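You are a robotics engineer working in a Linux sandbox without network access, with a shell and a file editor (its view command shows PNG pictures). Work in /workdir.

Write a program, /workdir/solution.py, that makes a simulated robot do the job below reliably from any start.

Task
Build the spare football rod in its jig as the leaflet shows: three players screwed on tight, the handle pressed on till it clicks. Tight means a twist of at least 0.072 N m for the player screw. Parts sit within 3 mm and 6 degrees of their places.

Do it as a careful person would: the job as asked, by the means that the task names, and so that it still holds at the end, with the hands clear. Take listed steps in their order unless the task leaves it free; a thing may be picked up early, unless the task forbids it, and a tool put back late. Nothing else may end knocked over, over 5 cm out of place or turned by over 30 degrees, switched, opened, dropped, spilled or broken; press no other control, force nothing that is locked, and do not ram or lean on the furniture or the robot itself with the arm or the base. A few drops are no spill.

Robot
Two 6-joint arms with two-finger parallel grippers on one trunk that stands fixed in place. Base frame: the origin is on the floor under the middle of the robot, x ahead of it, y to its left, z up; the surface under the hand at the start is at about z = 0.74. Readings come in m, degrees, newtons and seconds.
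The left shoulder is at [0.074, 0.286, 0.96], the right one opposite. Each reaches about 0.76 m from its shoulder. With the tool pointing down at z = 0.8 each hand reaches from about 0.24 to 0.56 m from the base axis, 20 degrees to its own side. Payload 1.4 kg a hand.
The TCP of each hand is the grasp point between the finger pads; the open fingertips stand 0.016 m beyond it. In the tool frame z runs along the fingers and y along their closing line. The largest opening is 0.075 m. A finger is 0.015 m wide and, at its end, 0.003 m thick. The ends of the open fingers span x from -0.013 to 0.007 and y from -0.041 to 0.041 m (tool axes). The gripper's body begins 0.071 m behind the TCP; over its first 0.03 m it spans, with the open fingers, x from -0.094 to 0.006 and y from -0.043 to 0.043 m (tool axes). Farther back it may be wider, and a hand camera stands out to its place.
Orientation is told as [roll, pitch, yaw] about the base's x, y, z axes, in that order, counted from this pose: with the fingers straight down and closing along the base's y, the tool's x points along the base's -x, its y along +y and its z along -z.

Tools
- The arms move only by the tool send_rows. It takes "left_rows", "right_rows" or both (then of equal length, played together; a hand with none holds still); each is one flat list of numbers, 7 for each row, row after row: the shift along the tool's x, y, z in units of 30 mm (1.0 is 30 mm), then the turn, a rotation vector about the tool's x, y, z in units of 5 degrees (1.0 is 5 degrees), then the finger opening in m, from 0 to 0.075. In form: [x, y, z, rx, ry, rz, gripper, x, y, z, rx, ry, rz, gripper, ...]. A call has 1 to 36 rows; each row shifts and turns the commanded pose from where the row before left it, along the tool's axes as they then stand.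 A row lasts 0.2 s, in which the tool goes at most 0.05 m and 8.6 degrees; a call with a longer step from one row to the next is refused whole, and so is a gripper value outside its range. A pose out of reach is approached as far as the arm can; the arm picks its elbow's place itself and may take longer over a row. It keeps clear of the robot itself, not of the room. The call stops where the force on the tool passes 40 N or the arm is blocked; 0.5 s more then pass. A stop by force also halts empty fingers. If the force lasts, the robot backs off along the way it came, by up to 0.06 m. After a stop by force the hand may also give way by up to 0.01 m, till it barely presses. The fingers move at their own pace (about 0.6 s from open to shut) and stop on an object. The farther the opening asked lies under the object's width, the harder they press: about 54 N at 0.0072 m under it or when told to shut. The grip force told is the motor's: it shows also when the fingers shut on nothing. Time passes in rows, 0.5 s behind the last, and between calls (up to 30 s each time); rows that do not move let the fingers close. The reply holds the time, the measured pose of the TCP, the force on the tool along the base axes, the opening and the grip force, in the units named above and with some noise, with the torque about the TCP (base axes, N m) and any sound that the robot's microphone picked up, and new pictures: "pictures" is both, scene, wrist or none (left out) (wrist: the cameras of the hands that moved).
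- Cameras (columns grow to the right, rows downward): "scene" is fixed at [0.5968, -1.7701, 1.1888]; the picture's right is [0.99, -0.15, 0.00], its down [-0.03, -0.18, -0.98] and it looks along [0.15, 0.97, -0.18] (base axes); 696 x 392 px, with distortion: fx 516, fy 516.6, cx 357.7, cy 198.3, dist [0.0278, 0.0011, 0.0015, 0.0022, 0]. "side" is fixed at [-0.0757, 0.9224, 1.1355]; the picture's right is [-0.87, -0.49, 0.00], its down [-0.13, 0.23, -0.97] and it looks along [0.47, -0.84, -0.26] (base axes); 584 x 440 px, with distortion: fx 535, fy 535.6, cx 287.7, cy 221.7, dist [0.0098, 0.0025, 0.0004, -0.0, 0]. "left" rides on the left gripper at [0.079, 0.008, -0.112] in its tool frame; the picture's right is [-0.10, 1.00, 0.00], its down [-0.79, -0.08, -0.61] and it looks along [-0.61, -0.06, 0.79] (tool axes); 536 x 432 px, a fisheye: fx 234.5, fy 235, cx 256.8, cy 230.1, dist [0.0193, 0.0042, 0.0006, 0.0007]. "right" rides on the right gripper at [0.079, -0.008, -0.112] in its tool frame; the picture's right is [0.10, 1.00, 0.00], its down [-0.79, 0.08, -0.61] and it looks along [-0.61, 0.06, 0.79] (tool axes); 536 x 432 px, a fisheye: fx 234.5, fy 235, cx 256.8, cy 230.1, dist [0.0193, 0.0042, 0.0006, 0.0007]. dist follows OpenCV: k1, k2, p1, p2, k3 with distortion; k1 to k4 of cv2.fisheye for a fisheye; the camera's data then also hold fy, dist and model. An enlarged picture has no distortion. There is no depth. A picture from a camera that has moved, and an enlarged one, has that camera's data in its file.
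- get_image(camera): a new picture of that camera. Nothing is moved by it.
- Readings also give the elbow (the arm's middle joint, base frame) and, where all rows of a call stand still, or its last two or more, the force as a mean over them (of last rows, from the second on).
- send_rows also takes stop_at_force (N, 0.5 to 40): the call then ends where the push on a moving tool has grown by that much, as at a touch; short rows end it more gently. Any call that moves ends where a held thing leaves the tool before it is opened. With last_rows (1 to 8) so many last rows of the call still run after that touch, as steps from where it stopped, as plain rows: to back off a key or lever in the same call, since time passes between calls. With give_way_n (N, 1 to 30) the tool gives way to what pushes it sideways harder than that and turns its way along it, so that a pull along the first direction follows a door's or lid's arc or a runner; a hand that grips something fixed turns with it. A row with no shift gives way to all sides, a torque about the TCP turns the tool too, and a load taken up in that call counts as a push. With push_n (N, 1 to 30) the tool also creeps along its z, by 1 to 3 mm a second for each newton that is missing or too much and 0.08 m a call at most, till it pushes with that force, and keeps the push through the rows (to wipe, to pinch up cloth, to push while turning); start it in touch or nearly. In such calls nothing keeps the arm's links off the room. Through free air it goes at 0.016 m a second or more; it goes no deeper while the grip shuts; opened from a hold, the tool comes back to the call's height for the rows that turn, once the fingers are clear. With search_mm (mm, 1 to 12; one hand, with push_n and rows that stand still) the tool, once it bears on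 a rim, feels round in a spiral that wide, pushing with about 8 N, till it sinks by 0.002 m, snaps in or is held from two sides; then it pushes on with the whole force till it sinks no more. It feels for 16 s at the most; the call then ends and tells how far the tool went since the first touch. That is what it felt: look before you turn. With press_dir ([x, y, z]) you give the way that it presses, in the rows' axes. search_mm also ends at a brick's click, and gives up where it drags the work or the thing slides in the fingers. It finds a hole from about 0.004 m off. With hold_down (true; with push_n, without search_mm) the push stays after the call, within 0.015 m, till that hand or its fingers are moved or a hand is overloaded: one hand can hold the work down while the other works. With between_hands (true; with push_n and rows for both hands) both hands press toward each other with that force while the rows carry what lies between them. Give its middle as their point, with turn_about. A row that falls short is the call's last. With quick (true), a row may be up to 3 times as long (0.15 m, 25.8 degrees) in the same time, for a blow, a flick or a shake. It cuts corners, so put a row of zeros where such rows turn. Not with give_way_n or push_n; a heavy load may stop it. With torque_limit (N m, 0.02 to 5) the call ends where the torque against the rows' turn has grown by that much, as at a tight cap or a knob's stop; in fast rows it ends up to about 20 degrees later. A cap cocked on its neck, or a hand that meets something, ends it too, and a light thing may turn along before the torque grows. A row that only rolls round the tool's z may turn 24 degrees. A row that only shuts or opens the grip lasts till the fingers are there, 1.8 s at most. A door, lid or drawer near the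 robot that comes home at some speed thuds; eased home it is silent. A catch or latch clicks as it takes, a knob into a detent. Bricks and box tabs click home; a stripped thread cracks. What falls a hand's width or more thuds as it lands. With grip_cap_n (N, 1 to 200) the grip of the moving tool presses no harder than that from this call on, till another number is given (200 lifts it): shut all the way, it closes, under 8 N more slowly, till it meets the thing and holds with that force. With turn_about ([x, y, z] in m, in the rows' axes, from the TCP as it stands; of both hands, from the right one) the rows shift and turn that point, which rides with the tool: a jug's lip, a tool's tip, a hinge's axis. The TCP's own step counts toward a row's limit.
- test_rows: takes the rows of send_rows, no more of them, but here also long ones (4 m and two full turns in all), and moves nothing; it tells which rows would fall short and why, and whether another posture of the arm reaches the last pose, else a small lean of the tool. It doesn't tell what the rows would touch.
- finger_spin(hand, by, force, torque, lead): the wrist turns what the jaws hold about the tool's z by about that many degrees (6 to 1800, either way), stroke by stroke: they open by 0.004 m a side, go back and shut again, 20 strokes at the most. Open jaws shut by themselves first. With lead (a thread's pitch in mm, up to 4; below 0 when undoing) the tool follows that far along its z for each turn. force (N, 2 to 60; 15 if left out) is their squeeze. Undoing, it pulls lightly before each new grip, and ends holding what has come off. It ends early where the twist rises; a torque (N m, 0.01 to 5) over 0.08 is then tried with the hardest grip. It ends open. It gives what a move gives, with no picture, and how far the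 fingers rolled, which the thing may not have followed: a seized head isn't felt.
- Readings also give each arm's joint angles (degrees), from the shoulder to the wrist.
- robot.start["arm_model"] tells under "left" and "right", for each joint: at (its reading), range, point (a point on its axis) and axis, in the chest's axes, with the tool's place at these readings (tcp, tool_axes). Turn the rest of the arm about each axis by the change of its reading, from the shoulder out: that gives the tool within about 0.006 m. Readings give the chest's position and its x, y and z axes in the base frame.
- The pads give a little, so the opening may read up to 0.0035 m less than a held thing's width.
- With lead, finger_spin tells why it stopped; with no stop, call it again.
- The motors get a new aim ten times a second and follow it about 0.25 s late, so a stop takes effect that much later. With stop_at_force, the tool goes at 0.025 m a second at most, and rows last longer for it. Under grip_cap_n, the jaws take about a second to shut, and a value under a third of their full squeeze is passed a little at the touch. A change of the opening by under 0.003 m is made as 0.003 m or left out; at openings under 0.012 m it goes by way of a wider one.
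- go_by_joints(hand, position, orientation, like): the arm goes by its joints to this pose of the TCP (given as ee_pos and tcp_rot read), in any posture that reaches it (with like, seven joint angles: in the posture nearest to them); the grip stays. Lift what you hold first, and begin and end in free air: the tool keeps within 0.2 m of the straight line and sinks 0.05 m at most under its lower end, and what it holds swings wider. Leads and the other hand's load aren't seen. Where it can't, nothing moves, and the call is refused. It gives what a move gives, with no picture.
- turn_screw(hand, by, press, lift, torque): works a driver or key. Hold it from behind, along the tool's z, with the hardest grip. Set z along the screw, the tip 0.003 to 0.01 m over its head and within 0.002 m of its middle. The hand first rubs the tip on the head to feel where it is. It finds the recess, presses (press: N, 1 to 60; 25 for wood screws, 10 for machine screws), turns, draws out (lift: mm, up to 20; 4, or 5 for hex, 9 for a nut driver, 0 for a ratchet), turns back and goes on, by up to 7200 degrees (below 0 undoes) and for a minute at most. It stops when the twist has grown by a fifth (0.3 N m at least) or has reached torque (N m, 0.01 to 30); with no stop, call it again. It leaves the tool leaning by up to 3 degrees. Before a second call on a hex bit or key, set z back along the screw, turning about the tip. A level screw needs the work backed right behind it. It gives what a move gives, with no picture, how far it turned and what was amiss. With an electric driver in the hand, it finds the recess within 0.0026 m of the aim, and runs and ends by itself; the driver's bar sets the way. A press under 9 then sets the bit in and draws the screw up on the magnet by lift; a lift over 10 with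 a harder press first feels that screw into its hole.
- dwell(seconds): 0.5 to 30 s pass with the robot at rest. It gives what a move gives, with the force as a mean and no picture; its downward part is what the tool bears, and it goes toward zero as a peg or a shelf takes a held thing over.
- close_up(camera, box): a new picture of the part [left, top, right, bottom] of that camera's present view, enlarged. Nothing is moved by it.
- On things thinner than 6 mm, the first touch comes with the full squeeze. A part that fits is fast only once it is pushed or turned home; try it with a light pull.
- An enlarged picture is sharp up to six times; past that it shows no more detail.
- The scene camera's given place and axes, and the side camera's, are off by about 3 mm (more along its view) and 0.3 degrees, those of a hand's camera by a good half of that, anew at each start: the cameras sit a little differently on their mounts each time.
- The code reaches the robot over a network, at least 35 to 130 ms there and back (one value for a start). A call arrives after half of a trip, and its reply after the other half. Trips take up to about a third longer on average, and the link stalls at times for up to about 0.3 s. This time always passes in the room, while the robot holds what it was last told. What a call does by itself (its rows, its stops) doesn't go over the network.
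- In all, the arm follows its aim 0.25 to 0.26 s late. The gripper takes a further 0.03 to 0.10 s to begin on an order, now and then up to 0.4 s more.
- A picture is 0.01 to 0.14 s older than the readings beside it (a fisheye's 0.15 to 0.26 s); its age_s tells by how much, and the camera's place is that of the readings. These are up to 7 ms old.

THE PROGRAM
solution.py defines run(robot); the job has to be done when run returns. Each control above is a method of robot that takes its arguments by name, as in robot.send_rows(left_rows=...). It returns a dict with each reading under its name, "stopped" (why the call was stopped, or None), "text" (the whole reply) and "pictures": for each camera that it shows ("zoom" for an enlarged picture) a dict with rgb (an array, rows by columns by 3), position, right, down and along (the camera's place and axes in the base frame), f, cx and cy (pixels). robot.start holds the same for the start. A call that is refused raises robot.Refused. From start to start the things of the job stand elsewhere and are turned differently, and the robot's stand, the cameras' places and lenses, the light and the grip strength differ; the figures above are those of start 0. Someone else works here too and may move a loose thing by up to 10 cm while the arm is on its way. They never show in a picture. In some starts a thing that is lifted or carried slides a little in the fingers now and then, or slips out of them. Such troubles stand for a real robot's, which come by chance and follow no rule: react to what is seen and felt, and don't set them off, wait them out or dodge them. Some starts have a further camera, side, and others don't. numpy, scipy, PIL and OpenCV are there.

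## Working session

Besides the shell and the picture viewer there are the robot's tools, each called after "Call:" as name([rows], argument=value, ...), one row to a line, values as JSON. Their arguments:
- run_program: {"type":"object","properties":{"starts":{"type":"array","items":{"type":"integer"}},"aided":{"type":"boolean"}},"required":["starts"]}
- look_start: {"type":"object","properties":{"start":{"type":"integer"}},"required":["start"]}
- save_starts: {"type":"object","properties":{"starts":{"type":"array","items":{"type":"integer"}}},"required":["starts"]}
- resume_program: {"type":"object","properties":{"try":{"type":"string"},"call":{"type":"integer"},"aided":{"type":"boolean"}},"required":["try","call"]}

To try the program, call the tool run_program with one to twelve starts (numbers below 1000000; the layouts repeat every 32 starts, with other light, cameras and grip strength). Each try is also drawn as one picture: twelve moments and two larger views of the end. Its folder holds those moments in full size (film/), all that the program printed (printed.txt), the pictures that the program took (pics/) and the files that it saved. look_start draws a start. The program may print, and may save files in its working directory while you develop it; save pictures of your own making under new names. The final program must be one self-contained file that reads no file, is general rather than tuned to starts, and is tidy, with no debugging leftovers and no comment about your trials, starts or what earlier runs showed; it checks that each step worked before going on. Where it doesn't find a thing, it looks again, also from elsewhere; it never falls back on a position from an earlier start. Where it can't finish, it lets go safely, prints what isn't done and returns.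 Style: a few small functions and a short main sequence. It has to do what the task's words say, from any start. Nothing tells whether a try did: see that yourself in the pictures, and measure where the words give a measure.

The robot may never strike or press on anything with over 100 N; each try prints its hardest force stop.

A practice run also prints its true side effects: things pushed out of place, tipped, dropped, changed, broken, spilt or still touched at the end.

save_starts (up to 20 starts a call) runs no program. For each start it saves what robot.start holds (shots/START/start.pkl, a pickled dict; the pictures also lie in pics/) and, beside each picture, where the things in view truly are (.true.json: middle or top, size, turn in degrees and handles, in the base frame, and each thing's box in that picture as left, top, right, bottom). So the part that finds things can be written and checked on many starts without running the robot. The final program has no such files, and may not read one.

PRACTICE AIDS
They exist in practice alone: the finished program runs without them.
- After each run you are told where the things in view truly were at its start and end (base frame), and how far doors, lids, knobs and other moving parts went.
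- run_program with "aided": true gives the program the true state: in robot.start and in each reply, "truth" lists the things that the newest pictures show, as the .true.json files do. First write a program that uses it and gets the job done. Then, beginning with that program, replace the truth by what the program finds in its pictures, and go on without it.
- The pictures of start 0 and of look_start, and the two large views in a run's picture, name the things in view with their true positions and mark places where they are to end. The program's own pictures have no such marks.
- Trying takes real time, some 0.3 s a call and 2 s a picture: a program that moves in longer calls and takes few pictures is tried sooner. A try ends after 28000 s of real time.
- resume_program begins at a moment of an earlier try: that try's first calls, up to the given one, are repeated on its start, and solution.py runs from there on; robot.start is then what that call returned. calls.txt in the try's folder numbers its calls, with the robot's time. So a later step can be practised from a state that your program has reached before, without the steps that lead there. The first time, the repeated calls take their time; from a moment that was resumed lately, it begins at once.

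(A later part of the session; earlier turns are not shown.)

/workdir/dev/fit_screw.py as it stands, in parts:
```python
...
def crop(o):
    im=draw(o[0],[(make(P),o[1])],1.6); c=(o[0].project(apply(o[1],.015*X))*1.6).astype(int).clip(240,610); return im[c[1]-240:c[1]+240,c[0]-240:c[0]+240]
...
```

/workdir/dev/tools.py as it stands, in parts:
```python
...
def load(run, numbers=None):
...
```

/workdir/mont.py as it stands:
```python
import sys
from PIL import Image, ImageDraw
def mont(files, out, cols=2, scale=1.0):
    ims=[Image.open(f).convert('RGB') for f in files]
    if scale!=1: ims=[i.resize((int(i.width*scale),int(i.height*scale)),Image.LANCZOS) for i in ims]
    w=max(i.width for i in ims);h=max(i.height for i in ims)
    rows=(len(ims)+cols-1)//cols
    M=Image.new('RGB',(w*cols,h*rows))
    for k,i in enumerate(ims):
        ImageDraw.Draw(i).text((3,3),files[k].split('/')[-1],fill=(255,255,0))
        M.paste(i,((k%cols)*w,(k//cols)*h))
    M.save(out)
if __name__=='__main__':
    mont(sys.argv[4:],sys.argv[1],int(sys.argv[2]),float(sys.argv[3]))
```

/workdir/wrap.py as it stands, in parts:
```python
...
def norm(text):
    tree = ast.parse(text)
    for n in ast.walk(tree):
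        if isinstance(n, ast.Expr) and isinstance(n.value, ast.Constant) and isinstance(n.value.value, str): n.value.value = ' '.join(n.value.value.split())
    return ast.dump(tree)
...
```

Call:
run_program(starts=[184,185,186,187,188,189,190,191,192,193,194,195])

```text
start 184: the program ran to its end; ended at 2151 s after 1141 calls; force stops 0; side effects: none; picture: runs/061_start184/film.png
truly, at the start (base frame, m): drilled steel rod middle [0.603, 0.13, 0.762], turned 89.0 degrees; player back half middle [0.268, 0.445, 0.749], turned -3.0 degrees; player front half middle [0.276, -0.033, 0.747], turned 160.0 degrees; player back half middle [0.302, 0.256, 0.749], turned -136.0 degrees; player front half middle [0.281, -0.195, 0.747], turned 149.0 degrees; player back half middle [0.331, 0.11, 0.749], turned -1.0 degrees; player front half middle [0.316, -0.323, 0.747], turned 177.0 degrees; player screw middle [0.364, -0.408, 0.743], turned -153.0 degrees; player screw middle [0.382, -0.316, 0.743], turned -103.0 degrees; player screw middle [0.529, -0.124, 0.743], turned -83.0 degrees; rod handle middle [0.474, -0.223, 0.756], turned -111.0 degrees; screw block middle [0.385, -0.24, 0.75], turned -90.0 degrees; electric cross screwdriver middle [0.5, -0.391, 0.899], turned 0.0 degrees; way bar (green end pushed in: it drives in; red: o middle [0.5, -0.396, 0.848], slid to 0.005 (shut -0.005, open 0.005); electric cross screwdriver shaft middle [0.5, -0.39, 0.795], turned to -0.0 degrees (shut 0.0, open 360.0); tool block middle [0.5, -0.39, 0.775], turned 0.0 degrees
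truly, at the end (base frame, m): drilled steel rod middle [0.445, 0.06, 0.784], turned 49.0 degrees; player back half middle [0.425, -0.1, 0.779], turned -90.0 degrees; player front half middle [0.425, 0.28, 0.791], turned -90.0 degrees; player back half middle [0.425, 0.28, 0.779], turned -90.0 degrees; player front half middle [0.425, 0.091, 0.791], turned -90.0 degrees; player back half middle [0.425, 0.09, 0.779], turned -90.0 degrees; player front half middle [0.424, -0.1, 0.791], turned -90.0 degrees; player screw middle [0.445, 0.09, 0.786], turned -4.0 degrees; player screw middle [0.445, -0.1, 0.786], turned 25.0 degrees; player screw middle [0.445, 0.28, 0.786], turned -17.0 degrees; rod handle middle [0.444, -0.245, 0.784], turned 179.0 degrees; cross screwdriver middle [0.424, 0.492, 0.755], turned -8.0 degrees; electric cross screwdriver middle [0.5, -0.391, 0.899], turned 0.0 degrees; way bar (green end pushed in: it drives in; red: o middle [0.5, -0.396, 0.848], slid to 0.005 (shut -0.005, open 0.005); electric cross screwdriver shaft middle [0.5, -0.39, 0.795], turned to -0.0 degrees (shut 0.0, open 360.0); tool block middle [0.5, -0.39, 0.775], turned 0.0 degrees
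truly, parts that move: way bar (green end pushed in: it drives in; red: o slides from -5 (shut) to 5 (open) mm: 5 at the start, 5 to 5 on the way, 5 at the end; electric cross screwdriver shaft turns from 0 (shut) to 360 (open) degrees: -0 at the start, -0 to -0 on the way, -0 at the end
The rod is built.

start 185: the program ran to its end; ended at 2534 s after 1416 calls; force stops 1, the hardest at 40 N; side effects: none; picture: runs/061_start185/film.png
truly, at the start (base frame, m): drilled steel rod middle [0.694, 0.151, 0.762], turned 87.0 degrees; player back half middle [0.348, 0.429, 0.749], turned -3.0 degrees; player front half middle [0.397, -0.007, 0.747], turned -17.0 degrees; player back half middle [0.396, 0.222, 0.749], turned 91.0 degrees; player front half middle [0.381, -0.161, 0.747], turned -160.0 degrees; player back half middle [0.394, 0.117, 0.749], turned 57.0 degrees; player front half middle [0.36, -0.395, 0.747], turned 20.0 degrees; player screw middle [0.395, -0.251, 0.743], turned -126.0 degrees; player screw middle [0.507, -0.38, 0.743], turned -165.0 degrees; rod handle middle [0.578, -0.267, 0.756], turned -63.0 degrees; cross screwdriver middle [0.526, 0.493, 0.755], turned 22.0 degrees; screw block middle [0.485, -0.24, 0.75], turned -90.0 degrees; electric cross screwdriver middle [0.6, -0.391, 0.899], turned 0.0 degrees; way bar (green end pushed in: it drives in; red: o middle [0.6, -0.396, 0.848], slid to 0.005 (shut -0.005, open 0.005); electric cross screwdriver shaft middle [0.6, -0.39, 0.795], turned to -0.0 degrees (shut 0.0, open 360.0); tool block middle [0.6, -0.39, 0.775], turned 0.0 degrees
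truly, at the end (base frame, m): drilled steel rod middle [0.544, 0.06, 0.784], turned 46.0 degrees; player back half middle [0.525, 0.28, 0.779], turned -90.0 degrees; player front half middle [0.525, -0.1, 0.791], turned -90.0 degrees; player back half middle [0.525, 0.09, 0.779], turned -90.0 degrees; player front half middle [0.525, 0.28, 0.791], turned -91.0 degrees; player back half middle [0.525, -0.1, 0.779], turned -90.0 degrees; player front half middle [0.525, 0.09, 0.791], turned -89.0 degrees; player screw middle [0.545, 0.28, 0.786], turned 95.0 degrees; player screw middle [0.545, 0.09, 0.786], turned -29.0 degrees; player screw middle [0.545, -0.1, 0.786], turned -4.0 degrees; rod handle middle [0.544, -0.245, 0.784], turned 179.0 degrees; cross screwdriver middle [0.526, 0.493, 0.755], turned 22.0 degrees; electric cross screwdriver middle [0.6, -0.391, 0.899], turned 0.0 degrees; way bar (green end pushed in: it drives in; red: o middle [0.6, -0.396, 0.848], slid to 0.005 (shut -0.005, open 0.005); screw block middle [0.485, -0.24, 0.75], turned -90.0 degrees
truly, parts that move: way bar (green end pushed in: it drives in; red: o slides from -5 (shut) to 5 (open) mm: 5 at the start, 5 to 5 on the way, 5 at the end; electric cross screwdriver shaft turns from 0 (shut) to 360 (open) degrees: -0 at the start, -0 to -0 on the way, -0 at the end
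the middle front half: it is not where it was
setting the middle screw: the fingers did not shut on it
tightening the middle screw: the arm was stopped: stopped in row 21 (left hand): the force on the tool passed its limit at 40 N (the readings are from after the stop); the commanded pose is now the measured one
The rod is built.

start 186: the program ran to its end; ended at 2715 s after 1666 calls; force stops 0; side effects: none; picture: runs/061_start186/film.png
truly, at the start (base frame, m): drilled steel rod middle [0.698, 0.098, 0.762], turned 90.0 degrees; player back half middle [0.376, 0.277, 0.749], turned -11.0 degrees; player front half middle [0.412, -0.048, 0.747], turned -41.0 degrees; player back half middle [0.397, 0.13, 0.749], turned -82.0 degrees; player front half middle [0.379, -0.203, 0.747], turned -105.0 degrees; player back half middle [0.395, 0.062, 0.749], turned 97.0 degrees; player front half middle [0.416, -0.388, 0.747], turned -75.0 degrees; player screw middle [0.378, -0.334, 0.743], turned -47.0 degrees; player screw middle [0.433, -0.156, 0.743], turned -147.0 degrees; rod handle middle [0.617, -0.319, 0.756], turned -91.0 degrees; screw block middle [0.485, -0.29, 0.75], turned -90.0 degrees; electric cross screwdriver middle [0.6, -0.441, 0.899], turned 0.0 degrees; way bar (green end pushed in: it drives in; red: o middle [0.6, -0.446, 0.848], slid to 0.005 (shut -0.005, open 0.005); tool block middle [0.6, -0.44, 0.775], turned 0.0 degrees
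truly, at the end (base frame, m): drilled steel rod middle [0.545, 0.01, 0.784], turned 179.0 degrees; player back half middle [0.525, 0.04, 0.779], turned -90.0 degrees; player front half middle [0.525, 0.231, 0.791], turned -90.0 degrees; player back half middle [0.525, 0.23, 0.779], turned -90.0 degrees; player front half middle [0.525, -0.15, 0.791], turned -90.0 degrees; player back half middle [0.525, -0.15, 0.779], turned -90.0 degrees; player front half middle [0.525, 0.04, 0.791], turned -90.0 degrees; player screw middle [0.545, 0.23, 0.786], turned -110.0 degrees; player screw middle [0.545, -0.15, 0.786], turned 126.0 degrees; rod handle middle [0.546, -0.295, 0.784], turned 0.0 degrees; screw block middle [0.485, -0.29, 0.75], turned -90.0 degrees; electric cross screwdriver middle [0.6, -0.441, 0.899], turned 0.0 degrees; cross screwdriver middle [0.542, 0.417, 0.755], turned 25.0 degrees; way bar (green end pushed in: it drives in; red: o middle [0.6, -0.446, 0.848], slid to 0.005 (shut -0.005, open 0.005); electric cross screwdriver shaft middle [0.6, -0.44, 0.795], turned to -0.0 degrees (shut 0.0, open 360.0)
truly, parts that move: way bar (green end pushed in: it drives in; red: o slides from -5 (shut) to 5 (open) mm: 5 at the start, 5 to 5 on the way, 5 at the end; electric cross screwdriver shaft turns from 0 (shut) to 360 (open) degrees: -0 at the start, -0 to -0 on the way, -0 at the end
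setting the right screw: the arm was stopped: stopped in row 26 (right hand): the held thing left the tool; the commanded pose is now the measured one
The rod is built.

start 187: the program ran to its end; ended at 2296 s after 1216 calls; force stops 0; side effects: none; picture: runs/061_start187/film.png
truly, at the start (base frame, m): drilled steel rod middle [0.652, 0.044, 0.762], turned 89.0 degrees; player back half middle [0.429, 0.508, 0.749], turned 9.0 degrees; player front half middle [0.352, -0.051, 0.747], turned 53.0 degrees; player back half middle [0.363, 0.196, 0.749], turned 2.0 degrees; player front half middle [0.333, -0.207, 0.747], turned 127.0 degrees; player back half middle [0.346, 0.04, 0.749], turned -81.0 degrees; player front half middle [0.347, -0.378, 0.747], turned 137.0 degrees; player screw middle [0.57, -0.113, 0.743], turned 34.0 degrees; player screw middle [0.455, -0.368, 0.743], turned -90.0 degrees; rod handle middle [0.539, -0.308, 0.756], turned -105.0 degrees; screw block middle [0.435, -0.29, 0.75], turned -90.0 degrees; electric cross screwdriver middle [0.55, -0.441, 0.899], turned 0.0 degrees; way bar (green end pushed in: it drives in; red: o middle [0.55, -0.446, 0.848], slid to 0.005 (shut -0.005, open 0.005); tool block middle [0.55, -0.44, 0.775], turned 0.0 degrees; rod rest middle [0.652, 0.044, 0.751], turned -91.0 degrees
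truly, at the end (base frame, m): drilled steel rod middle [0.495, 0.01, 0.784], turned 1.0 degrees; player back half middle [0.475, 0.23, 0.779], turned -90.0 degrees; player front half middle [0.475, 0.23, 0.791], turned -90.0 degrees; player back half middle [0.475, -0.15, 0.779], turned -90.0 degrees; player front half middle [0.475, 0.04, 0.791], turned -89.0 degrees; player back half middle [0.475, 0.04, 0.779], turned -89.0 degrees; player front half middle [0.475, -0.15, 0.791], turned -90.0 degrees; player screw middle [0.495, -0.15, 0.786], turned -13.0 degrees; player screw middle [0.495, 0.04, 0.786], turned -43.0 degrees; player screw middle [0.495, 0.23, 0.786], turned -24.0 degrees; rod handle middle [0.496, -0.295, 0.784], turned 0.0 degrees; electric cross screwdriver middle [0.55, -0.441, 0.899], turned 0.0 degrees; screw block middle [0.435, -0.29, 0.75], turned -90.0 degrees; way bar (green end pushed in: it drives in; red: o middle [0.55, -0.446, 0.848], slid to 0.005 (shut -0.005, open 0.005); electric cross screwdriver shaft middle [0.55, -0.44, 0.795], turned to -0.0 degrees (shut 0.0, open 360.0); tool block middle [0.55, -0.44, 0.775], turned 0.0 degrees
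truly, parts that move: way bar (green end pushed in: it drives in; red: o slides from -5 (shut) to 5 (open) mm: 5 at the start, 5 to 5 on the way, 5 at the end; electric cross screwdriver shaft turns from 0 (shut) to 360 (open) degrees: -0 at the start, -0 to -0 on the way, -0 at the end
the left back half: it is not where it was
The rod is built.

start 188: the program ran to its end; ended at 2602 s after 1500 calls; force stops 1, the hardest at 40 N; side effects: none; picture: runs/061_start188/film.png
truly, at the start (base frame, m): drilled steel rod middle [0.684, 0.112, 0.762], turned 93.0 degrees; player back half middle [0.377, 0.47, 0.749], turned 174.0 degrees; player front half middle [0.425, 0.019, 0.747], turned 18.0 degrees; player back half middle [0.399, 0.297, 0.749], turned 25.0 degrees; player front half middle [0.369, -0.134, 0.747], turned 7.0 degrees; player back half middle [0.386, 0.138, 0.749], turned 102.0 degrees; player front half middle [0.42, -0.352, 0.747], turned -72.0 degrees; player screw middle [0.335, -0.342, 0.743], turned 144.0 degrees; player screw middle [0.36, -0.022, 0.743], turned 140.0 degrees; player screw middle [0.681, -0.221, 0.743], turned -56.0 degrees; rod handle middle [0.6, -0.17, 0.756], turned -64.0 degrees; screw block middle [0.485, -0.19, 0.75], turned -90.0 degrees; electric cross screwdriver middle [0.6, -0.341, 0.899], turned 0.0 degrees; way bar (green end pushed in: it drives in; red: o middle [0.6, -0.346, 0.848], slid to 0.005 (shut -0.005, open 0.005); tool block middle [0.6, -0.34, 0.775], turned 0.0 degrees; rod rest middle [0.684, 0.112, 0.751], turned -87.0 degrees
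truly, at the end (base frame, m): drilled steel rod middle [0.544, 0.11, 0.784], turned 24.0 degrees; player back half middle [0.525, 0.14, 0.779], turned -90.0 degrees; player front half middle [0.524, 0.33, 0.791], turned -90.0 degrees; player back half middle [0.525, 0.33, 0.779], turned -90.0 degrees; player front half middle [0.525, -0.05, 0.791], turned -90.0 degrees; player back half middle [0.525, -0.05, 0.779], turned -90.0 degrees; player front half middle [0.525, 0.14, 0.791], turned -90.0 degrees; player screw middle [0.544, -0.05, 0.786], turned -5.0 degrees; player screw middle [0.545, 0.33, 0.786], turned -25.0 degrees; rod handle middle [0.544, -0.195, 0.784], turned 179.0 degrees; cross screwdriver middle [0.549, 0.489, 0.755], turned -11.0 degrees; electric cross screwdriver middle [0.6, -0.341, 0.899], turned 0.0 degrees; way bar (green end pushed in: it drives in; red: o middle [0.6, -0.346, 0.848], slid to 0.005 (shut -0.005, open 0.005)
truly, parts that move: way bar (green end pushed in: it drives in; red: o slides from -5 (shut) to 5 (open) mm: 5 at the start, 5 to 5 on the way, 5 at the end; electric cross screwdriver shaft turns from 0 (shut) to 360 (open) degrees: -0 at the start, -0 to -0 on the way, -0 at the end
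the middle back half: the arm was stopped: stopped in row 6 (left hand): the held thing left the tool; the commanded pose is now the measured one
tightening the middle screw: the arm was stopped: stopped in row 20 (left hand): the force on the tool passed its limit at 40 N (the readings are from after the stop); the commanded pose is now the measured one
The rod is built.

start 189: the program ran to its end; ended at 2479 s after 1391 calls; force stops 0; side effects: none; picture: runs/061_start189/film.png
truly, at the start (base frame, m): drilled steel rod middle [0.628, 0.138, 0.762], turned 87.0 degrees; player back half middle [0.443, 0.474, 0.749], turned 97.0 degrees; player front half middle [0.331, -0.131, 0.747], turned 150.0 degrees; player back half middle [0.35, 0.21, 0.749], turned 8.0 degrees; player front half middle [0.342, -0.264, 0.747], turned 54.0 degrees; player back half middle [0.382, 0.063, 0.749], turned -9.0 degrees; player front half middle [0.328, -0.433, 0.747], turned 48.0 degrees; player screw middle [0.463, -0.402, 0.743], turned -114.0 degrees; player screw middle [0.439, -0.404, 0.743], turned -106.0 degrees; rod handle middle [0.521, -0.324, 0.756], turned -88.0 degrees; screw block middle [0.435, -0.29, 0.75], turned -90.0 degrees; cross screwdriver middle [0.481, 0.376, 0.755], turned -6.0 degrees; electric cross screwdriver middle [0.55, -0.441, 0.899], turned 0.0 degrees; way bar (green end pushed in: it drives in; red: o middle [0.55, -0.446, 0.848], slid to 0.005 (shut -0.005, open 0.005); electric cross screwdriver shaft middle [0.55, -0.44, 0.795], turned to -0.0 degrees (shut 0.0, open 360.0); tool block middle [0.55, -0.44, 0.775], turned 0.0 degrees
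truly, at the end (base frame, m): drilled steel rod middle [0.495, 0.01, 0.784], turned 51.0 degrees; player back half middle [0.475, 0.23, 0.779], turned -90.0 degrees; player front half middle [0.475, 0.23, 0.791], turned -90.0 degrees; player back half middle [0.475, -0.15, 0.779], turned -90.0 degrees; player front half middle [0.475, -0.15, 0.791], turned -90.0 degrees; player back half middle [0.475, 0.04, 0.779], turned -90.0 degrees; player front half middle [0.475, 0.04, 0.791], turned -90.0 degrees; player screw middle [0.495, -0.15, 0.786], turned 1.0 degrees; player screw middle [0.495, 0.23, 0.786], turned -20.0 degrees; rod handle middle [0.495, -0.295, 0.784], turned 25.0 degrees; electric cross screwdriver middle [0.55, -0.441, 0.899], turned 0.0 degrees; cross screwdriver middle [0.481, 0.376, 0.755], turned -6.0 degrees; way bar (green end pushed in: it drives in; red: o middle [0.55, -0.446, 0.848], slid to 0.005 (shut -0.005, open 0.005); screw block middle [0.435, -0.29, 0.75], turned -90.0 degrees; electric cross screwdriver shaft middle [0.55, -0.44, 0.795], turned to -0.0 degrees (shut 0.0, open 360.0); tool block middle [0.55, -0.44, 0.775], turned 0.0 degrees
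truly, parts that move: way bar (green end pushed in: it drives in; red: o slides from -5 (shut) to 5 (open) mm: 5 at the start, 5 to 5 on the way, 5 at the end; electric cross screwdriver shaft turns from 0 (shut) to 360 (open) degrees: -0 at the start, -0 to -0 on the way, -0 at the end
the left back half: it is not where it was
setting the left screw: the fingers did not shut on it
The rod is built.

start 190: the program ran to its end; ended at 2426 s after 1424 calls; force stops 0; side effects: none; picture: runs/061_start190/film.png
truly, at the start (base frame, m): drilled steel rod middle [0.634, 0.27, 0.762], turned 91.0 degrees; player back half middle [0.333, 0.516, 0.749], turned 8.0 degrees; player front half middle [0.334, 0.103, 0.747], turned -10.0 degrees; player back half middle [0.348, 0.378, 0.749], turned 138.0 degrees; player front half middle [0.357, -0.042, 0.747], turned -18.0 degrees; player back half middle [0.346, 0.242, 0.749], turned 33.0 degrees; player front half middle [0.344, -0.244, 0.747], turned -110.0 degrees; player screw middle [0.278, 0.107, 0.743], turned 169.0 degrees; player screw middle [0.574, 0.107, 0.743], turned -88.0 degrees; player screw middle [0.357, -0.145, 0.743], turned -141.0 degrees; rod handle middle [0.55, -0.122, 0.756], turned -53.0 degrees; screw block middle [0.435, -0.14, 0.75], turned -90.0 degrees; electric cross screwdriver middle [0.55, -0.291, 0.899], turned 0.0 degrees; rod rest middle [0.634, 0.27, 0.751], turned -89.0 degrees; way bar (green end pushed in: it drives in; red: o middle [0.55, -0.295, 0.848], slid to 0.005 (shut -0.005, open 0.005); electric cross screwdriver shaft middle [0.55, -0.29, 0.795], turned to -0.0 degrees (shut 0.0, open 360.0)
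truly, at the end (base frame, m): drilled steel rod middle [0.495, 0.161, 0.784], turned 24.0 degrees; player back half middle [0.475, 0.38, 0.779], turned -90.0 degrees; player front half middle [0.475, 0.38, 0.791], turned -90.0 degrees; player back half middle [0.475, 0.19, 0.779], turned -90.0 degrees; player front half middle [0.475, 0.0, 0.791], turned -90.0 degrees; player back half middle [0.475, 0.0, 0.779], turned -90.0 degrees; player front half middle [0.475, 0.19, 0.791], turned -90.0 degrees; player screw middle [0.495, 0.38, 0.786], turned -57.0 degrees; player screw middle [0.495, 0.0, 0.786], turned -89.0 degrees; rod handle middle [0.494, -0.144, 0.784], turned 179.0 degrees; cross screwdriver middle [0.484, 0.589, 0.755], turned -12.0 degrees; electric cross screwdriver middle [0.55, -0.291, 0.899], turned 0.0 degrees; way bar (green end pushed in: it drives in; red: o middle [0.55, -0.295, 0.848], slid to 0.005 (shut -0.005, open 0.005)
truly, parts that move: way bar (green end pushed in: it drives in; red: o slides from -5 (shut) to 5 (open) mm: 5 at the start, 5 to 5 on the way, 5 at the end; electric cross screwdriver shaft turns from 0 (shut) to 360 (open) degrees: -0 at the start, -0 to -0 on the way, -0 at the end
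setting the right screw: it did not go in
The rod is built.

start 191: the program ran to its end; ended at 2491 s after 1408 calls; force stops 1, the hardest at 46 N; side effects: none; picture: runs/061_start191/film.png
truly, at the start (base frame, m): drilled steel rod middle [0.595, 0.194, 0.762], turned 89.0 degrees; player back half middle [0.328, 0.491, 0.749], turned -93.0 degrees; player front half middle [0.337, 0.069, 0.747], turned -8.0 degrees; player back half middle [0.343, 0.358, 0.749], turned 81.0 degrees; player front half middle [0.349, -0.079, 0.747], turned 13.0 degrees; player back half middle [0.345, 0.206, 0.749], turned -36.0 degrees; player front half middle [0.388, -0.334, 0.747], turned 97.0 degrees; player screw middle [0.3, -0.024, 0.743], turned 157.0 degrees; rod handle middle [0.498, -0.145, 0.756], turned -85.0 degrees; screw block middle [0.435, -0.14, 0.75], turned -90.0 degrees; electric cross screwdriver middle [0.55, -0.291, 0.899], turned 0.0 degrees; way bar (green end pushed in: it drives in; red: o middle [0.55, -0.295, 0.848], slid to 0.005 (shut -0.005, open 0.005); rod rest middle [0.595, 0.194, 0.751], turned -91.0 degrees; electric cross screwdriver shaft middle [0.55, -0.29, 0.795], turned to -0.0 degrees (shut 0.0, open 360.0); tool block middle [0.55, -0.29, 0.775], turned 0.0 degrees
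truly, at the end (base frame, m): drilled steel rod middle [0.494, 0.16, 0.784], turned 180.0 degrees; player back half middle [0.474, 0.38, 0.779], turned -90.0 degrees; player front half middle [0.475, 0.381, 0.791], turned -90.0 degrees; player back half middle [0.475, 0.19, 0.779], turned -90.0 degrees; player front half middle [0.474, -0.001, 0.791], turned -91.0 degrees; player back half middle [0.475, 0.0, 0.779], turned -90.0 degrees; player front half middle [0.474, 0.191, 0.791], turned -90.0 degrees; player screw middle [0.494, 0.38, 0.786], turned -30.0 degrees; rod handle middle [0.494, -0.145, 0.784], turned 0.0 degrees; cross screwdriver middle [0.482, 0.582, 0.755], turned -18.0 degrees; electric cross screwdriver middle [0.55, -0.291, 0.899], turned 0.0 degrees; way bar (green end pushed in: it drives in; red: o middle [0.55, -0.295, 0.848], slid to 0.005 (shut -0.005, open 0.005); electric cross screwdriver shaft middle [0.55, -0.29, 0.795], turned to -0.0 degrees (shut 0.0, open 360.0); tool block middle [0.55, -0.29, 0.775], turned 0.0 degrees
truly, parts that move: way bar (green end pushed in: it drives in; red: o slides from -5 (shut) to 5 (open) mm: 5 at the start, 5 to 5 on the way, 5 at the end; electric cross screwdriver shaft turns from 0 (shut) to 360 (open) degrees: -0 at the start, -0 to -0 on the way, -0 at the end; blue keeper rod collar slides from -110 (shut) to 110 (open) mm: 0 at the start, 0 to 0 on the way, 0 at the end
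setting the middle screw: the fingers did not shut on it
tightening the right screw: the arm was stopped: stopped in row 2 (right hand): the force on the tool passed its limit at 46 N (the readings are from after the stop); the commanded pose is now the measured one
The rod is built.

start 192: the program ran to its end; ended at 2416 s after 1295 calls; force stops 0; side effects: none; picture: runs/061_start192/film.png
truly, at the start (base frame, m): drilled steel rod middle [0.651, 0.099, 0.762], turned 90.0 degrees; player back half middle [0.334, 0.304, 0.749], turned -5.0 degrees; player front half middle [0.36, -0.09, 0.747], turned -23.0 degrees; player back half middle [0.346, 0.144, 0.749], turned 101.0 degrees; player front half middle [0.631, -0.278, 0.747], turned 2.0 degrees; player back half middle [0.348, 0.067, 0.749], turned -78.0 degrees; player front half middle [0.373, -0.443, 0.747], turned 83.0 degrees; player screw middle [0.344, -0.223, 0.743], turned -136.0 degrees; player screw middle [0.288, -0.232, 0.743], turned -94.0 degrees; player screw middle [0.339, -0.278, 0.743], turned 148.0 degrees; rod handle middle [0.548, -0.288, 0.756], turned -107.0 degrees; screw block middle [0.435, -0.29, 0.75], turned -90.0 degrees; electric cross screwdriver middle [0.55, -0.441, 0.899], turned 0.0 degrees; way bar (green end pushed in: it drives in; red: o middle [0.55, -0.446, 0.848], slid to 0.005 (shut -0.005, open 0.005); electric cross screwdriver shaft middle [0.55, -0.44, 0.795], turned to -0.0 degrees (shut 0.0, open 360.0); tool block middle [0.55, -0.44, 0.775], turned 0.0 degrees
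truly, at the end (base frame, m): drilled steel rod middle [0.495, 0.01, 0.784], turned 47.0 degrees; player back half middle [0.475, 0.23, 0.779], turned -90.0 degrees; player front half middle [0.474, 0.23, 0.791], turned -90.0 degrees; player back half middle [0.475, 0.04, 0.779], turned -90.0 degrees; player front half middle [0.474, 0.041, 0.791], turned -90.0 degrees; player back half middle [0.475, -0.15, 0.779], turned -90.0 degrees; player front half middle [0.475, -0.151, 0.791], turned -91.0 degrees; player screw middle [0.495, 0.04, 0.786], turned -127.0 degrees; player screw middle [0.495, -0.15, 0.786], turned -25.0 degrees; player screw middle [0.494, 0.23, 0.786], turned -17.0 degrees; rod handle middle [0.496, -0.295, 0.784], turned 15.0 degrees; electric cross screwdriver middle [0.55, -0.441, 0.899], turned 0.0 degrees; cross screwdriver middle [0.481, 0.425, 0.755], turned 21.0 degrees; way bar (green end pushed in: it drives in; red: o middle [0.55, -0.446, 0.848], slid to 0.005 (shut -0.005, open 0.005); screw block middle [0.435, -0.29, 0.75], turned -90.0 degrees; electric cross screwdriver shaft middle [0.55, -0.44, 0.795], turned to -0.0 degrees (shut 0.0, open 360.0)
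truly, parts that move: way bar (green end pushed in: it drives in; red: o slides from -5 (shut) to 5 (open) mm: 5 at the start, 5 to 5 on the way, 5 at the end; electric cross screwdriver shaft turns from 0 (shut) to 360 (open) degrees: -0 at the start, -0 to -0 on the way, -0 at the end
the middle front half: it does not lie in its nest
setting the right screw: it slipped out of the hand
setting the middle screw: the fingers did not shut on it
setting the middle screw: the fingers did not shut on it
The rod is built.

start 193: the program ran to its end; ended at 2341 s after 1362 calls; force stops 2, the hardest at 40 N; side effects: none; picture: runs/061_start193/film.png
truly, at the start (base frame, m): drilled steel rod middle [0.631, 0.296, 0.762], turned 95.0 degrees; player back half middle [0.354, 0.423, 0.749], turned 157.0 degrees; player front half middle [0.305, -0.02, 0.747], turned 162.0 degrees; player back half middle [0.333, 0.276, 0.749], turned -153.0 degrees; player front half middle [0.382, -0.03, 0.747], turned 179.0 degrees; player back half middle [0.355, 0.115, 0.749], turned -135.0 degrees; player front half middle [0.355, -0.252, 0.747], turned -176.0 degrees; player screw middle [0.316, -0.123, 0.743], turned -150.0 degrees; rod handle middle [0.528, -0.181, 0.756], turned -71.0 degrees; screw block middle [0.435, -0.14, 0.75], turned -90.0 degrees; electric cross screwdriver middle [0.55, -0.291, 0.899], turned 0.0 degrees; way bar (green end pushed in: it drives in; red: o middle [0.55, -0.295, 0.848], slid to 0.005 (shut -0.005, open 0.005); electric cross screwdriver shaft middle [0.55, -0.29, 0.795], turned to -0.0 degrees (shut 0.0, open 360.0); tool block middle [0.55, -0.29, 0.775], turned 0.0 degrees; rod rest middle [0.631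, 0.296, 0.751], turned -85.0 degrees
truly, at the end (base frame, m): drilled steel rod middle [0.494, 0.16, 0.784], turned 3.0 degrees; player back half middle [0.475, 0.19, 0.779], turned -90.0 degrees; player front half middle [0.474, 0.38, 0.791], turned -90.0 degrees; player back half middle [0.475, 0.38, 0.779], turned -90.0 degrees; player front half middle [0.474, 0.19, 0.791], turned -90.0 degrees; player back half middle [0.475, 0.0, 0.779], turned -90.0 degrees; player front half middle [0.474, 0.001, 0.791], turned -90.0 degrees; player screw middle [0.495, 0.38, 0.786], turned -20.0 degrees; rod handle middle [0.494, -0.145, 0.784], turned 179.0 degrees; cross screwdriver middle [0.48, 0.545, 0.755], turned 0.0 degrees; electric cross screwdriver middle [0.55, -0.291, 0.899], turned 0.0 degrees; way bar (green end pushed in: it drives in; red: o middle [0.55, -0.295, 0.848], slid to 0.005 (shut -0.005, open 0.005); electric cross screwdriver shaft middle [0.55, -0.29, 0.795], turned to -0.0 degrees (shut 0.0, open 360.0)
truly, parts that move: way bar (green end pushed in: it drives in; red: o slides from -5 (shut) to 5 (open) mm: 5 at the start, 5 to 5 on the way, 5 at the end; electric cross screwdriver shaft turns from 0 (shut) to 360 (open) degrees: -0 at the start, -0 to -0 on the way, -0 at the end
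setting the middle screw: the fingers did not shut on it
tightening the right screw: the arm was stopped: stopped in row 16 (left hand): the force on the tool passed its limit at 40 N (the readings are from after the stop); the commanded pose is now the measured one
tightening the right screw: the arm was stopped: stopped in row 23 (left hand): the force on the tool passed its limit at 40 N (the readings are from after the stop); the commanded pose is now the measured one
The rod is built.

start 194: the program ran to its end; ended at 2363 s after 1393 calls; force stops 0; side effects: none; picture: runs/061_start194/film.png
truly, at the start (base frame, m): drilled steel rod middle [0.645, 0.197, 0.762], turned 89.0 degrees; player back half middle [0.329, 0.484, 0.749], turned -15.0 degrees; player front half middle [0.354, 0.065, 0.747], turned -66.0 degrees; player back half middle [0.358, 0.339, 0.749], turned 19.0 degrees; player front half middle [0.346, -0.051, 0.747], turned -73.0 degrees; player back half middle [0.343, 0.183, 0.749], turned 135.0 degrees; player front half middle [0.386, -0.363, 0.747], turned 80.0 degrees; player screw middle [0.581, -0.221, 0.743], turned 84.0 degrees; player screw middle [0.346, -0.162, 0.743], turned -88.0 degrees; player screw middle [0.453, -0.29, 0.743], turned 148.0 degrees; rod handle middle [0.516, -0.16, 0.756], turned -110.0 degrees; screw block middle [0.435, -0.19, 0.75], turned -90.0 degrees; electric cross screwdriver middle [0.55, -0.341, 0.899], turned 0.0 degrees; way bar (green end pushed in: it drives in; red: o middle [0.55, -0.346, 0.848], slid to 0.005 (shut -0.005, open 0.005); electric cross screwdriver shaft middle [0.55, -0.34, 0.795], turned to -0.0 degrees (shut 0.0, open 360.0); tool block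 middle [0.55, -0.34, 0.775], turned 0.0 degrees
truly, at the end (base frame, m): drilled steel rod middle [0.495, 0.11, 0.784], turned 4.0 degrees; player back half middle [0.475, -0.05, 0.779], turned -90.0 degrees; player front half middle [0.475, 0.33, 0.791], turned -90.0 degrees; player back half middle [0.475, 0.33, 0.779], turned -90.0 degrees; player front half middle [0.474, -0.051, 0.791], turned -91.0 degrees; player back half middle [0.475, 0.14, 0.779], turned -90.0 degrees; player front half middle [0.475, 0.14, 0.791], turned -90.0 degrees; player screw middle [0.495, 0.33, 0.786], turned -84.0 degrees; player screw middle [0.494, -0.05, 0.786], turned -51.0 degrees; rod handle middle [0.494, -0.195, 0.784], turned 179.0 degrees; cross screwdriver middle [0.483, 0.518, 0.755], turned -11.0 degrees; electric cross screwdriver middle [0.55, -0.341, 0.899], turned 0.0 degrees; way bar (green end pushed in: it drives in; red: o middle [0.55, -0.346, 0.848], slid to 0.005 (shut -0.005, open 0.005); electric cross screwdriver shaft middle [0.55, -0.34, 0.795], turned to -0.0 degrees (shut 0.0, open 360.0); tool block middle [0.55, -0.34, 0.775], turned 0.0 degrees; screw block middle [0.435, -0.19, 0.75], turned -90.0 degrees
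truly, parts that move: way bar (green end pushed in: it drives in; red: o slides from -5 (shut) to 5 (open) mm: 5 at the start, 5 to 5 on the way, 5 at the end; electric cross screwdriver shaft turns from 0 (shut) to 360 (open) degrees: -0 at the start, -0 to -0 on the way, -0 at the end
The rod is built.

start 195: the program ran to its end; ended at 2275 s after 1251 calls; force stops 0; side effects: none; picture: runs/061_start195/film.png
truly, at the start (base frame, m): drilled steel rod middle [0.58, 0.068, 0.762], turned 92.0 degrees; player back half middle [0.253, 0.509, 0.749], turned -171.0 degrees; player front half middle [0.298, -0.001, 0.747], turned 83.0 degrees; player back half middle [0.292, 0.311, 0.749], turned -18.0 degrees; player front half middle [0.293, -0.204, 0.747], turned 65.0 degrees; player back half middle [0.332, 0.117, 0.749], turned -176.0 degrees; player front half middle [0.355, -0.404, 0.747], turned -106.0 degrees; player screw middle [0.285, -0.12, 0.743], turned 143.0 degrees; player screw middle [0.258, -0.32, 0.743], turned 118.0 degrees; player screw middle [0.337, -0.304, 0.743], turned 166.0 degrees; rod handle middle [0.517, -0.234, 0.756], turned -95.0 degrees; screw block middle [0.385, -0.24, 0.75], turned -90.0 degrees; electric cross screwdriver middle [0.5, -0.391, 0.899], turned 0.0 degrees; cross screwdriver middle [0.408, 0.484, 0.755], turned -17.0 degrees; way bar (green end pushed in: it drives in; red: o middle [0.5, -0.396, 0.848], slid to 0.005 (shut -0.005, open 0.005); electric cross screwdriver shaft middle [0.5, -0.39, 0.795], turned to -0.0 degrees (shut 0.0, open 360.0)
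truly, at the end (base frame, m): drilled steel rod middle [0.444, 0.061, 0.784], turned 20.0 degrees; player back half middle [0.424, 0.09, 0.779], turned -90.0 degrees; player front half middle [0.424, 0.28, 0.791], turned -90.0 degrees; player back half middle [0.424, 0.28, 0.779], turned -90.0 degrees; player front half middle [0.424, 0.091, 0.791], turned -90.0 degrees; player back half middle [0.425, -0.1, 0.779], turned -90.0 degrees; player front half middle [0.424, -0.1, 0.791], turned -90.0 degrees; player screw middle [0.444, 0.28, 0.786], turned -57.0 degrees; player screw middle [0.445, -0.1, 0.786], turned 16.0 degrees; rod handle middle [0.445, -0.244, 0.784], turned 179.0 degrees; cross screwdriver middle [0.408, 0.484, 0.755], turned -17.0 degrees; electric cross screwdriver middle [0.5, -0.391, 0.899], turned 0.0 degrees; way bar (green end pushed in: it drives in; red: o middle [0.5, -0.396, 0.848], slid to 0.005 (shut -0.005, open 0.005); electric cross screwdriver shaft middle [0.5, -0.39, 0.795], turned to -0.0 degrees (shut 0.0, open 360.0); tool block middle [0.5, -0.39, 0.775], turned 0.0 degrees; screw block middle [0.385, -0.24, 0.75], turned -90.0 degrees
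truly, parts that move: way bar (green end pushed in: it drives in; red: o slides from -5 (shut) to 5 (open) mm: 5 at the start, 5 to 5 on the way, 5 at the end; electric cross screwdriver shaft turns from 0 (shut) to 360 (open) degrees: -0 at the start, -0 to -0 on the way, -0 at the end
setting the middle screw: it has swung in the fingers
The rod is built.
```

```bash
cd /workdir; cmp solution.py dev/final_v10.py && echo final; python3 - <<'E'
import glob, json, numpy as np, cv2
from PIL import Image, ImageDraw
jig={184:(.445,.09),185:(.545,.09),186:(.545,.04),187:(.495,.04),188:(.545,.14),189:(.495,.04),190:(.495,.19),191:(.495,.19),192:(.495,.04),193:(.495,.19),194:(.495,.14),195:(.445,.09)}
M=Image.new('RGB',(9*140,4*170))
for k,(s,(x,y)) in enumerate(jig.items()):
    fs=sorted(glob.glob(f'runs/061_start{s}/pics/*_zoom.json'), key=lambda f:int(f.split('/')[-1].split('_')[0]))
    last={}
    for f in fs:
        d=json.load(open(f)); R=np.array([d['right'],d['down'],d['along']])
        for j,dy in enumerate((.19,0,-.19)):
            p=R@(np.array([x,y+dy,.80])-d['position'])
            u=p[:2]/p[2]*d['f']+(d['cx'],d['cy']); q=R@(np.array([x-.03,y+dy,.79])-d['position']); c=q[:2]/q[2]*d['f']+(d['cx'],d['cy'])
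            if p[2]>0 and np.linalg.norm(p)<0.2 and d['f']>430 and np.abs(c-268).max()<130: last[j]=(f,u)
    for j in range(3):
        f,u=last[j]; im=np.array(Image.open(f[:-4]+'png').convert('RGB')).astype(float)
        blue=((im[...,2]>im[...,0]*1.5+8)).astype(np.uint8); n,lab,st,cen=cv2.connectedComponentsWithStats(cv2.morphologyEx(blue,cv2.MORPH_CLOSE,np.ones((9,9))))
        c=min((cen[i] for i in range(1,n) if st[i,4]>1200), key=lambda c:np.linalg.norm(c-u))
        t=Image.fromarray(im.astype(np.uint8)).crop((c[0]-62,c[1]-75,c[0]+62,c[1]+75)).resize((140,170),Image.LANCZOS)
        ImageDraw.Draw(t).text((2,2),'%d %s %s'%(s,'LMR'[j],f.split('/')[-1][:4]),fill=(255,255,0)); M.paste(t,((k%3*3+j)*140,k//3*170))
M.save('/tmp/a.png')
E
```

```text
final
```

View /tmp/a.png

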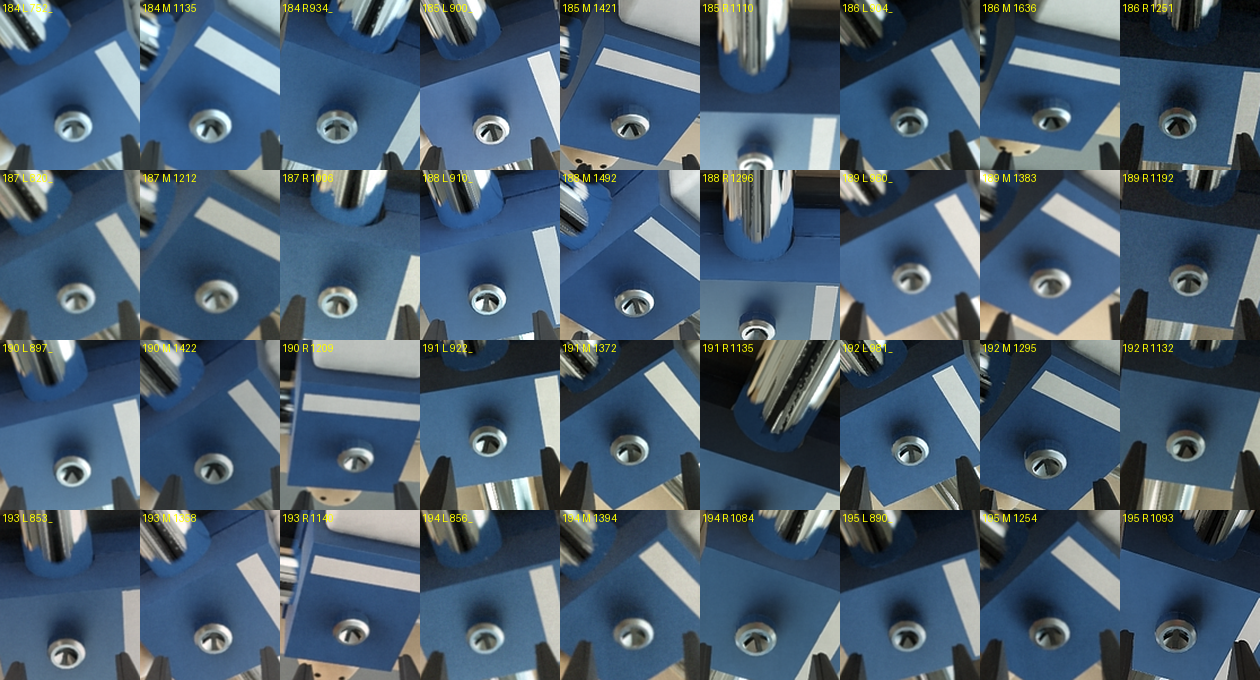

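View /workdir/runs/061_start193/film.png

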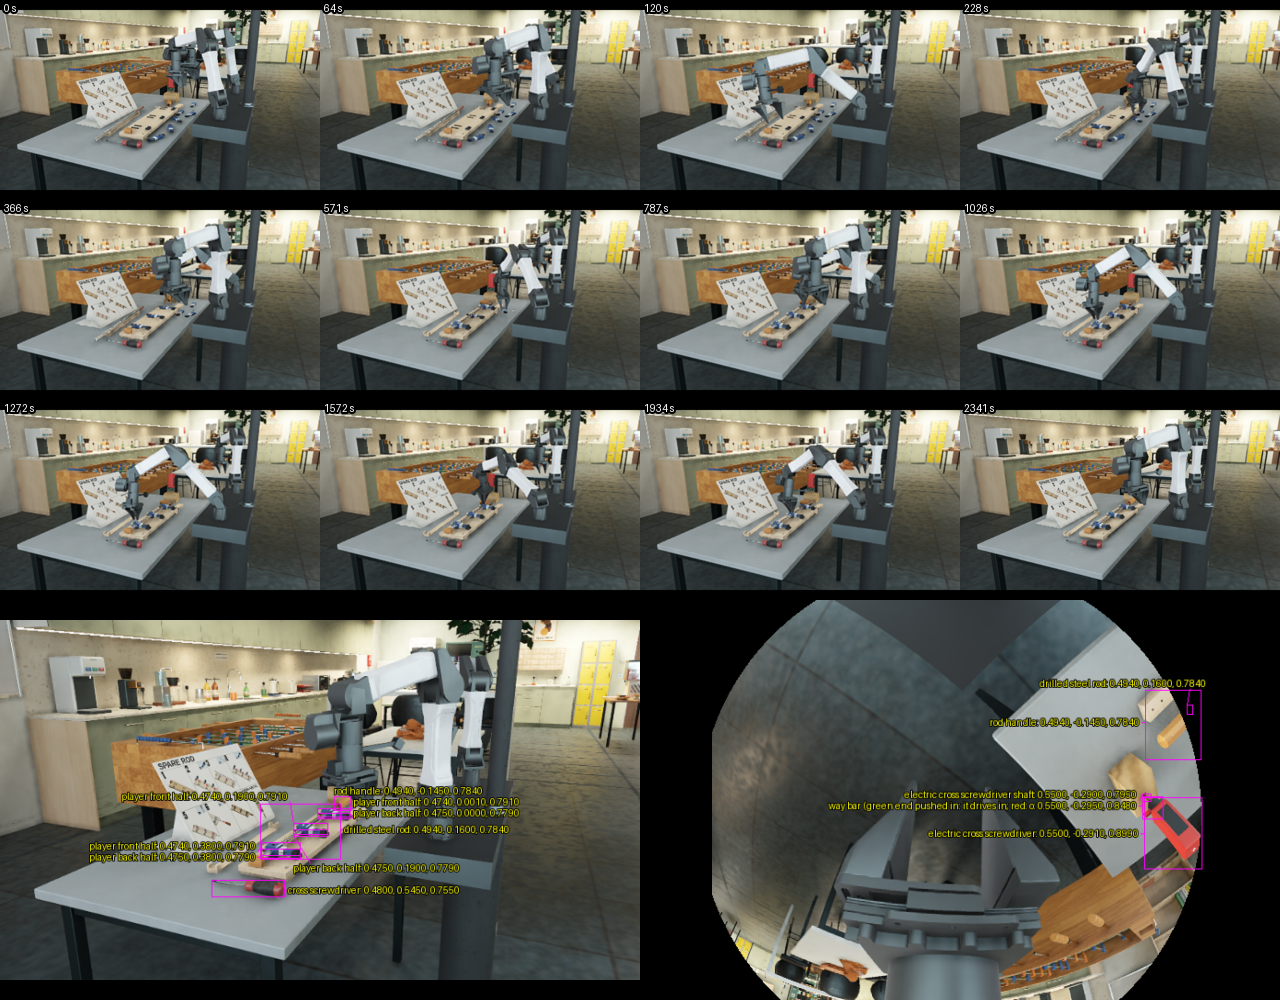

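```bash
cd /workdir/runs/061_start191/pics; python3 /workdir/mont.py /tmp/a.png 3 0.75 $(ls | grep png | sort -n | awk -F_ '$1<=1135' | tail -3); cd /workdir; grep -il "crack\|strip" runs/061_*/printed.txt runs/061_*/calls.txt; cmp solution.py runs/061_start191/solution.py && echo "validated file is in place"; grep -n -i "start [0-9]\|trial\|debug\|todo\|open(\|pickle" solution.py; sed -n 1,25p solution.py
```

```text
validated file is in place
"""Builds the spare football rod in its jig: back halves, rod, front halves, screws, handle.

Everything is placed in the jig's frame: the origin lies on the rod's line in the middle nest,
x points to the players' heads, y along the rod to the stop and z up. Lengths are in m and angles
in degrees, but shapes are written in mm. Parts are found by fitting their outlines to the hand
cameras' pictures; the jig's outline tells each arm where it truly is.
"""
import collections
import contextlib
import copy
import itertools
import time

import cv2
import numpy as np
from scipy.spatial.transform import Rotation

MM = 0.001
X, Y, Z = np.eye(3)
DOWN = np.diag([-1.0, 1.0, -1.0])
TABLE, BOARD = -44 * MM, -14 * MM
NEAR, FAR = np.array([-0.22, -0.63]), np.array([0.3, 0.53])
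BOARD_NEAR, BOARD_FAR = np.array([-0.092, -0.235]), np.array([0.05, 0.29])
NESTS = (190 * MM, 0.0, -190 * MM)
```

View /tmp/a.png

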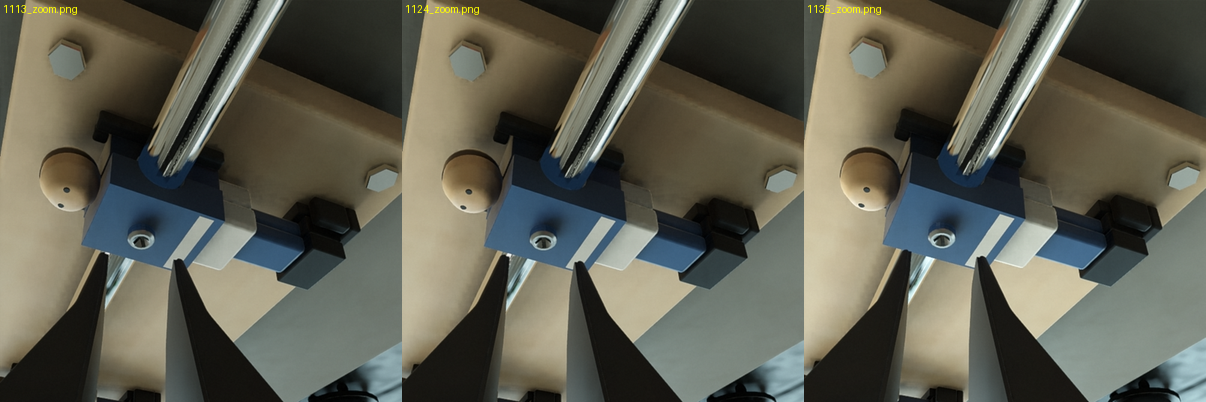

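```bash
cd /workdir && cmp solution.py dev/final_v10.py && echo same_as_final && python3 -m py_compile solution.py && echo compiles && wc -l solution.py && grep -nE "open\(|pickle|truth|imwrite|\.save\(|np\.load|import " solution.py; ls; ls -d */ | head -30
```

```text
same_as_final
compiles
2194 solution.py
8:import collections
9:import contextlib
10:import copy
11:import itertools
12:import time
14:import cv2
15:import numpy as np
16:from scipy.spatial.transform import Rotation
__pycache__
build.sh
dev
final.py
mkstate.py
mkstates.py
mont.py
n.sh
notes.txt
pics
runs
shots
show.py
solution.py
src
start0
strip.py
wrap.py
__pycache__/
dev/
pics/
runs/
shots/
src/
start0/
```

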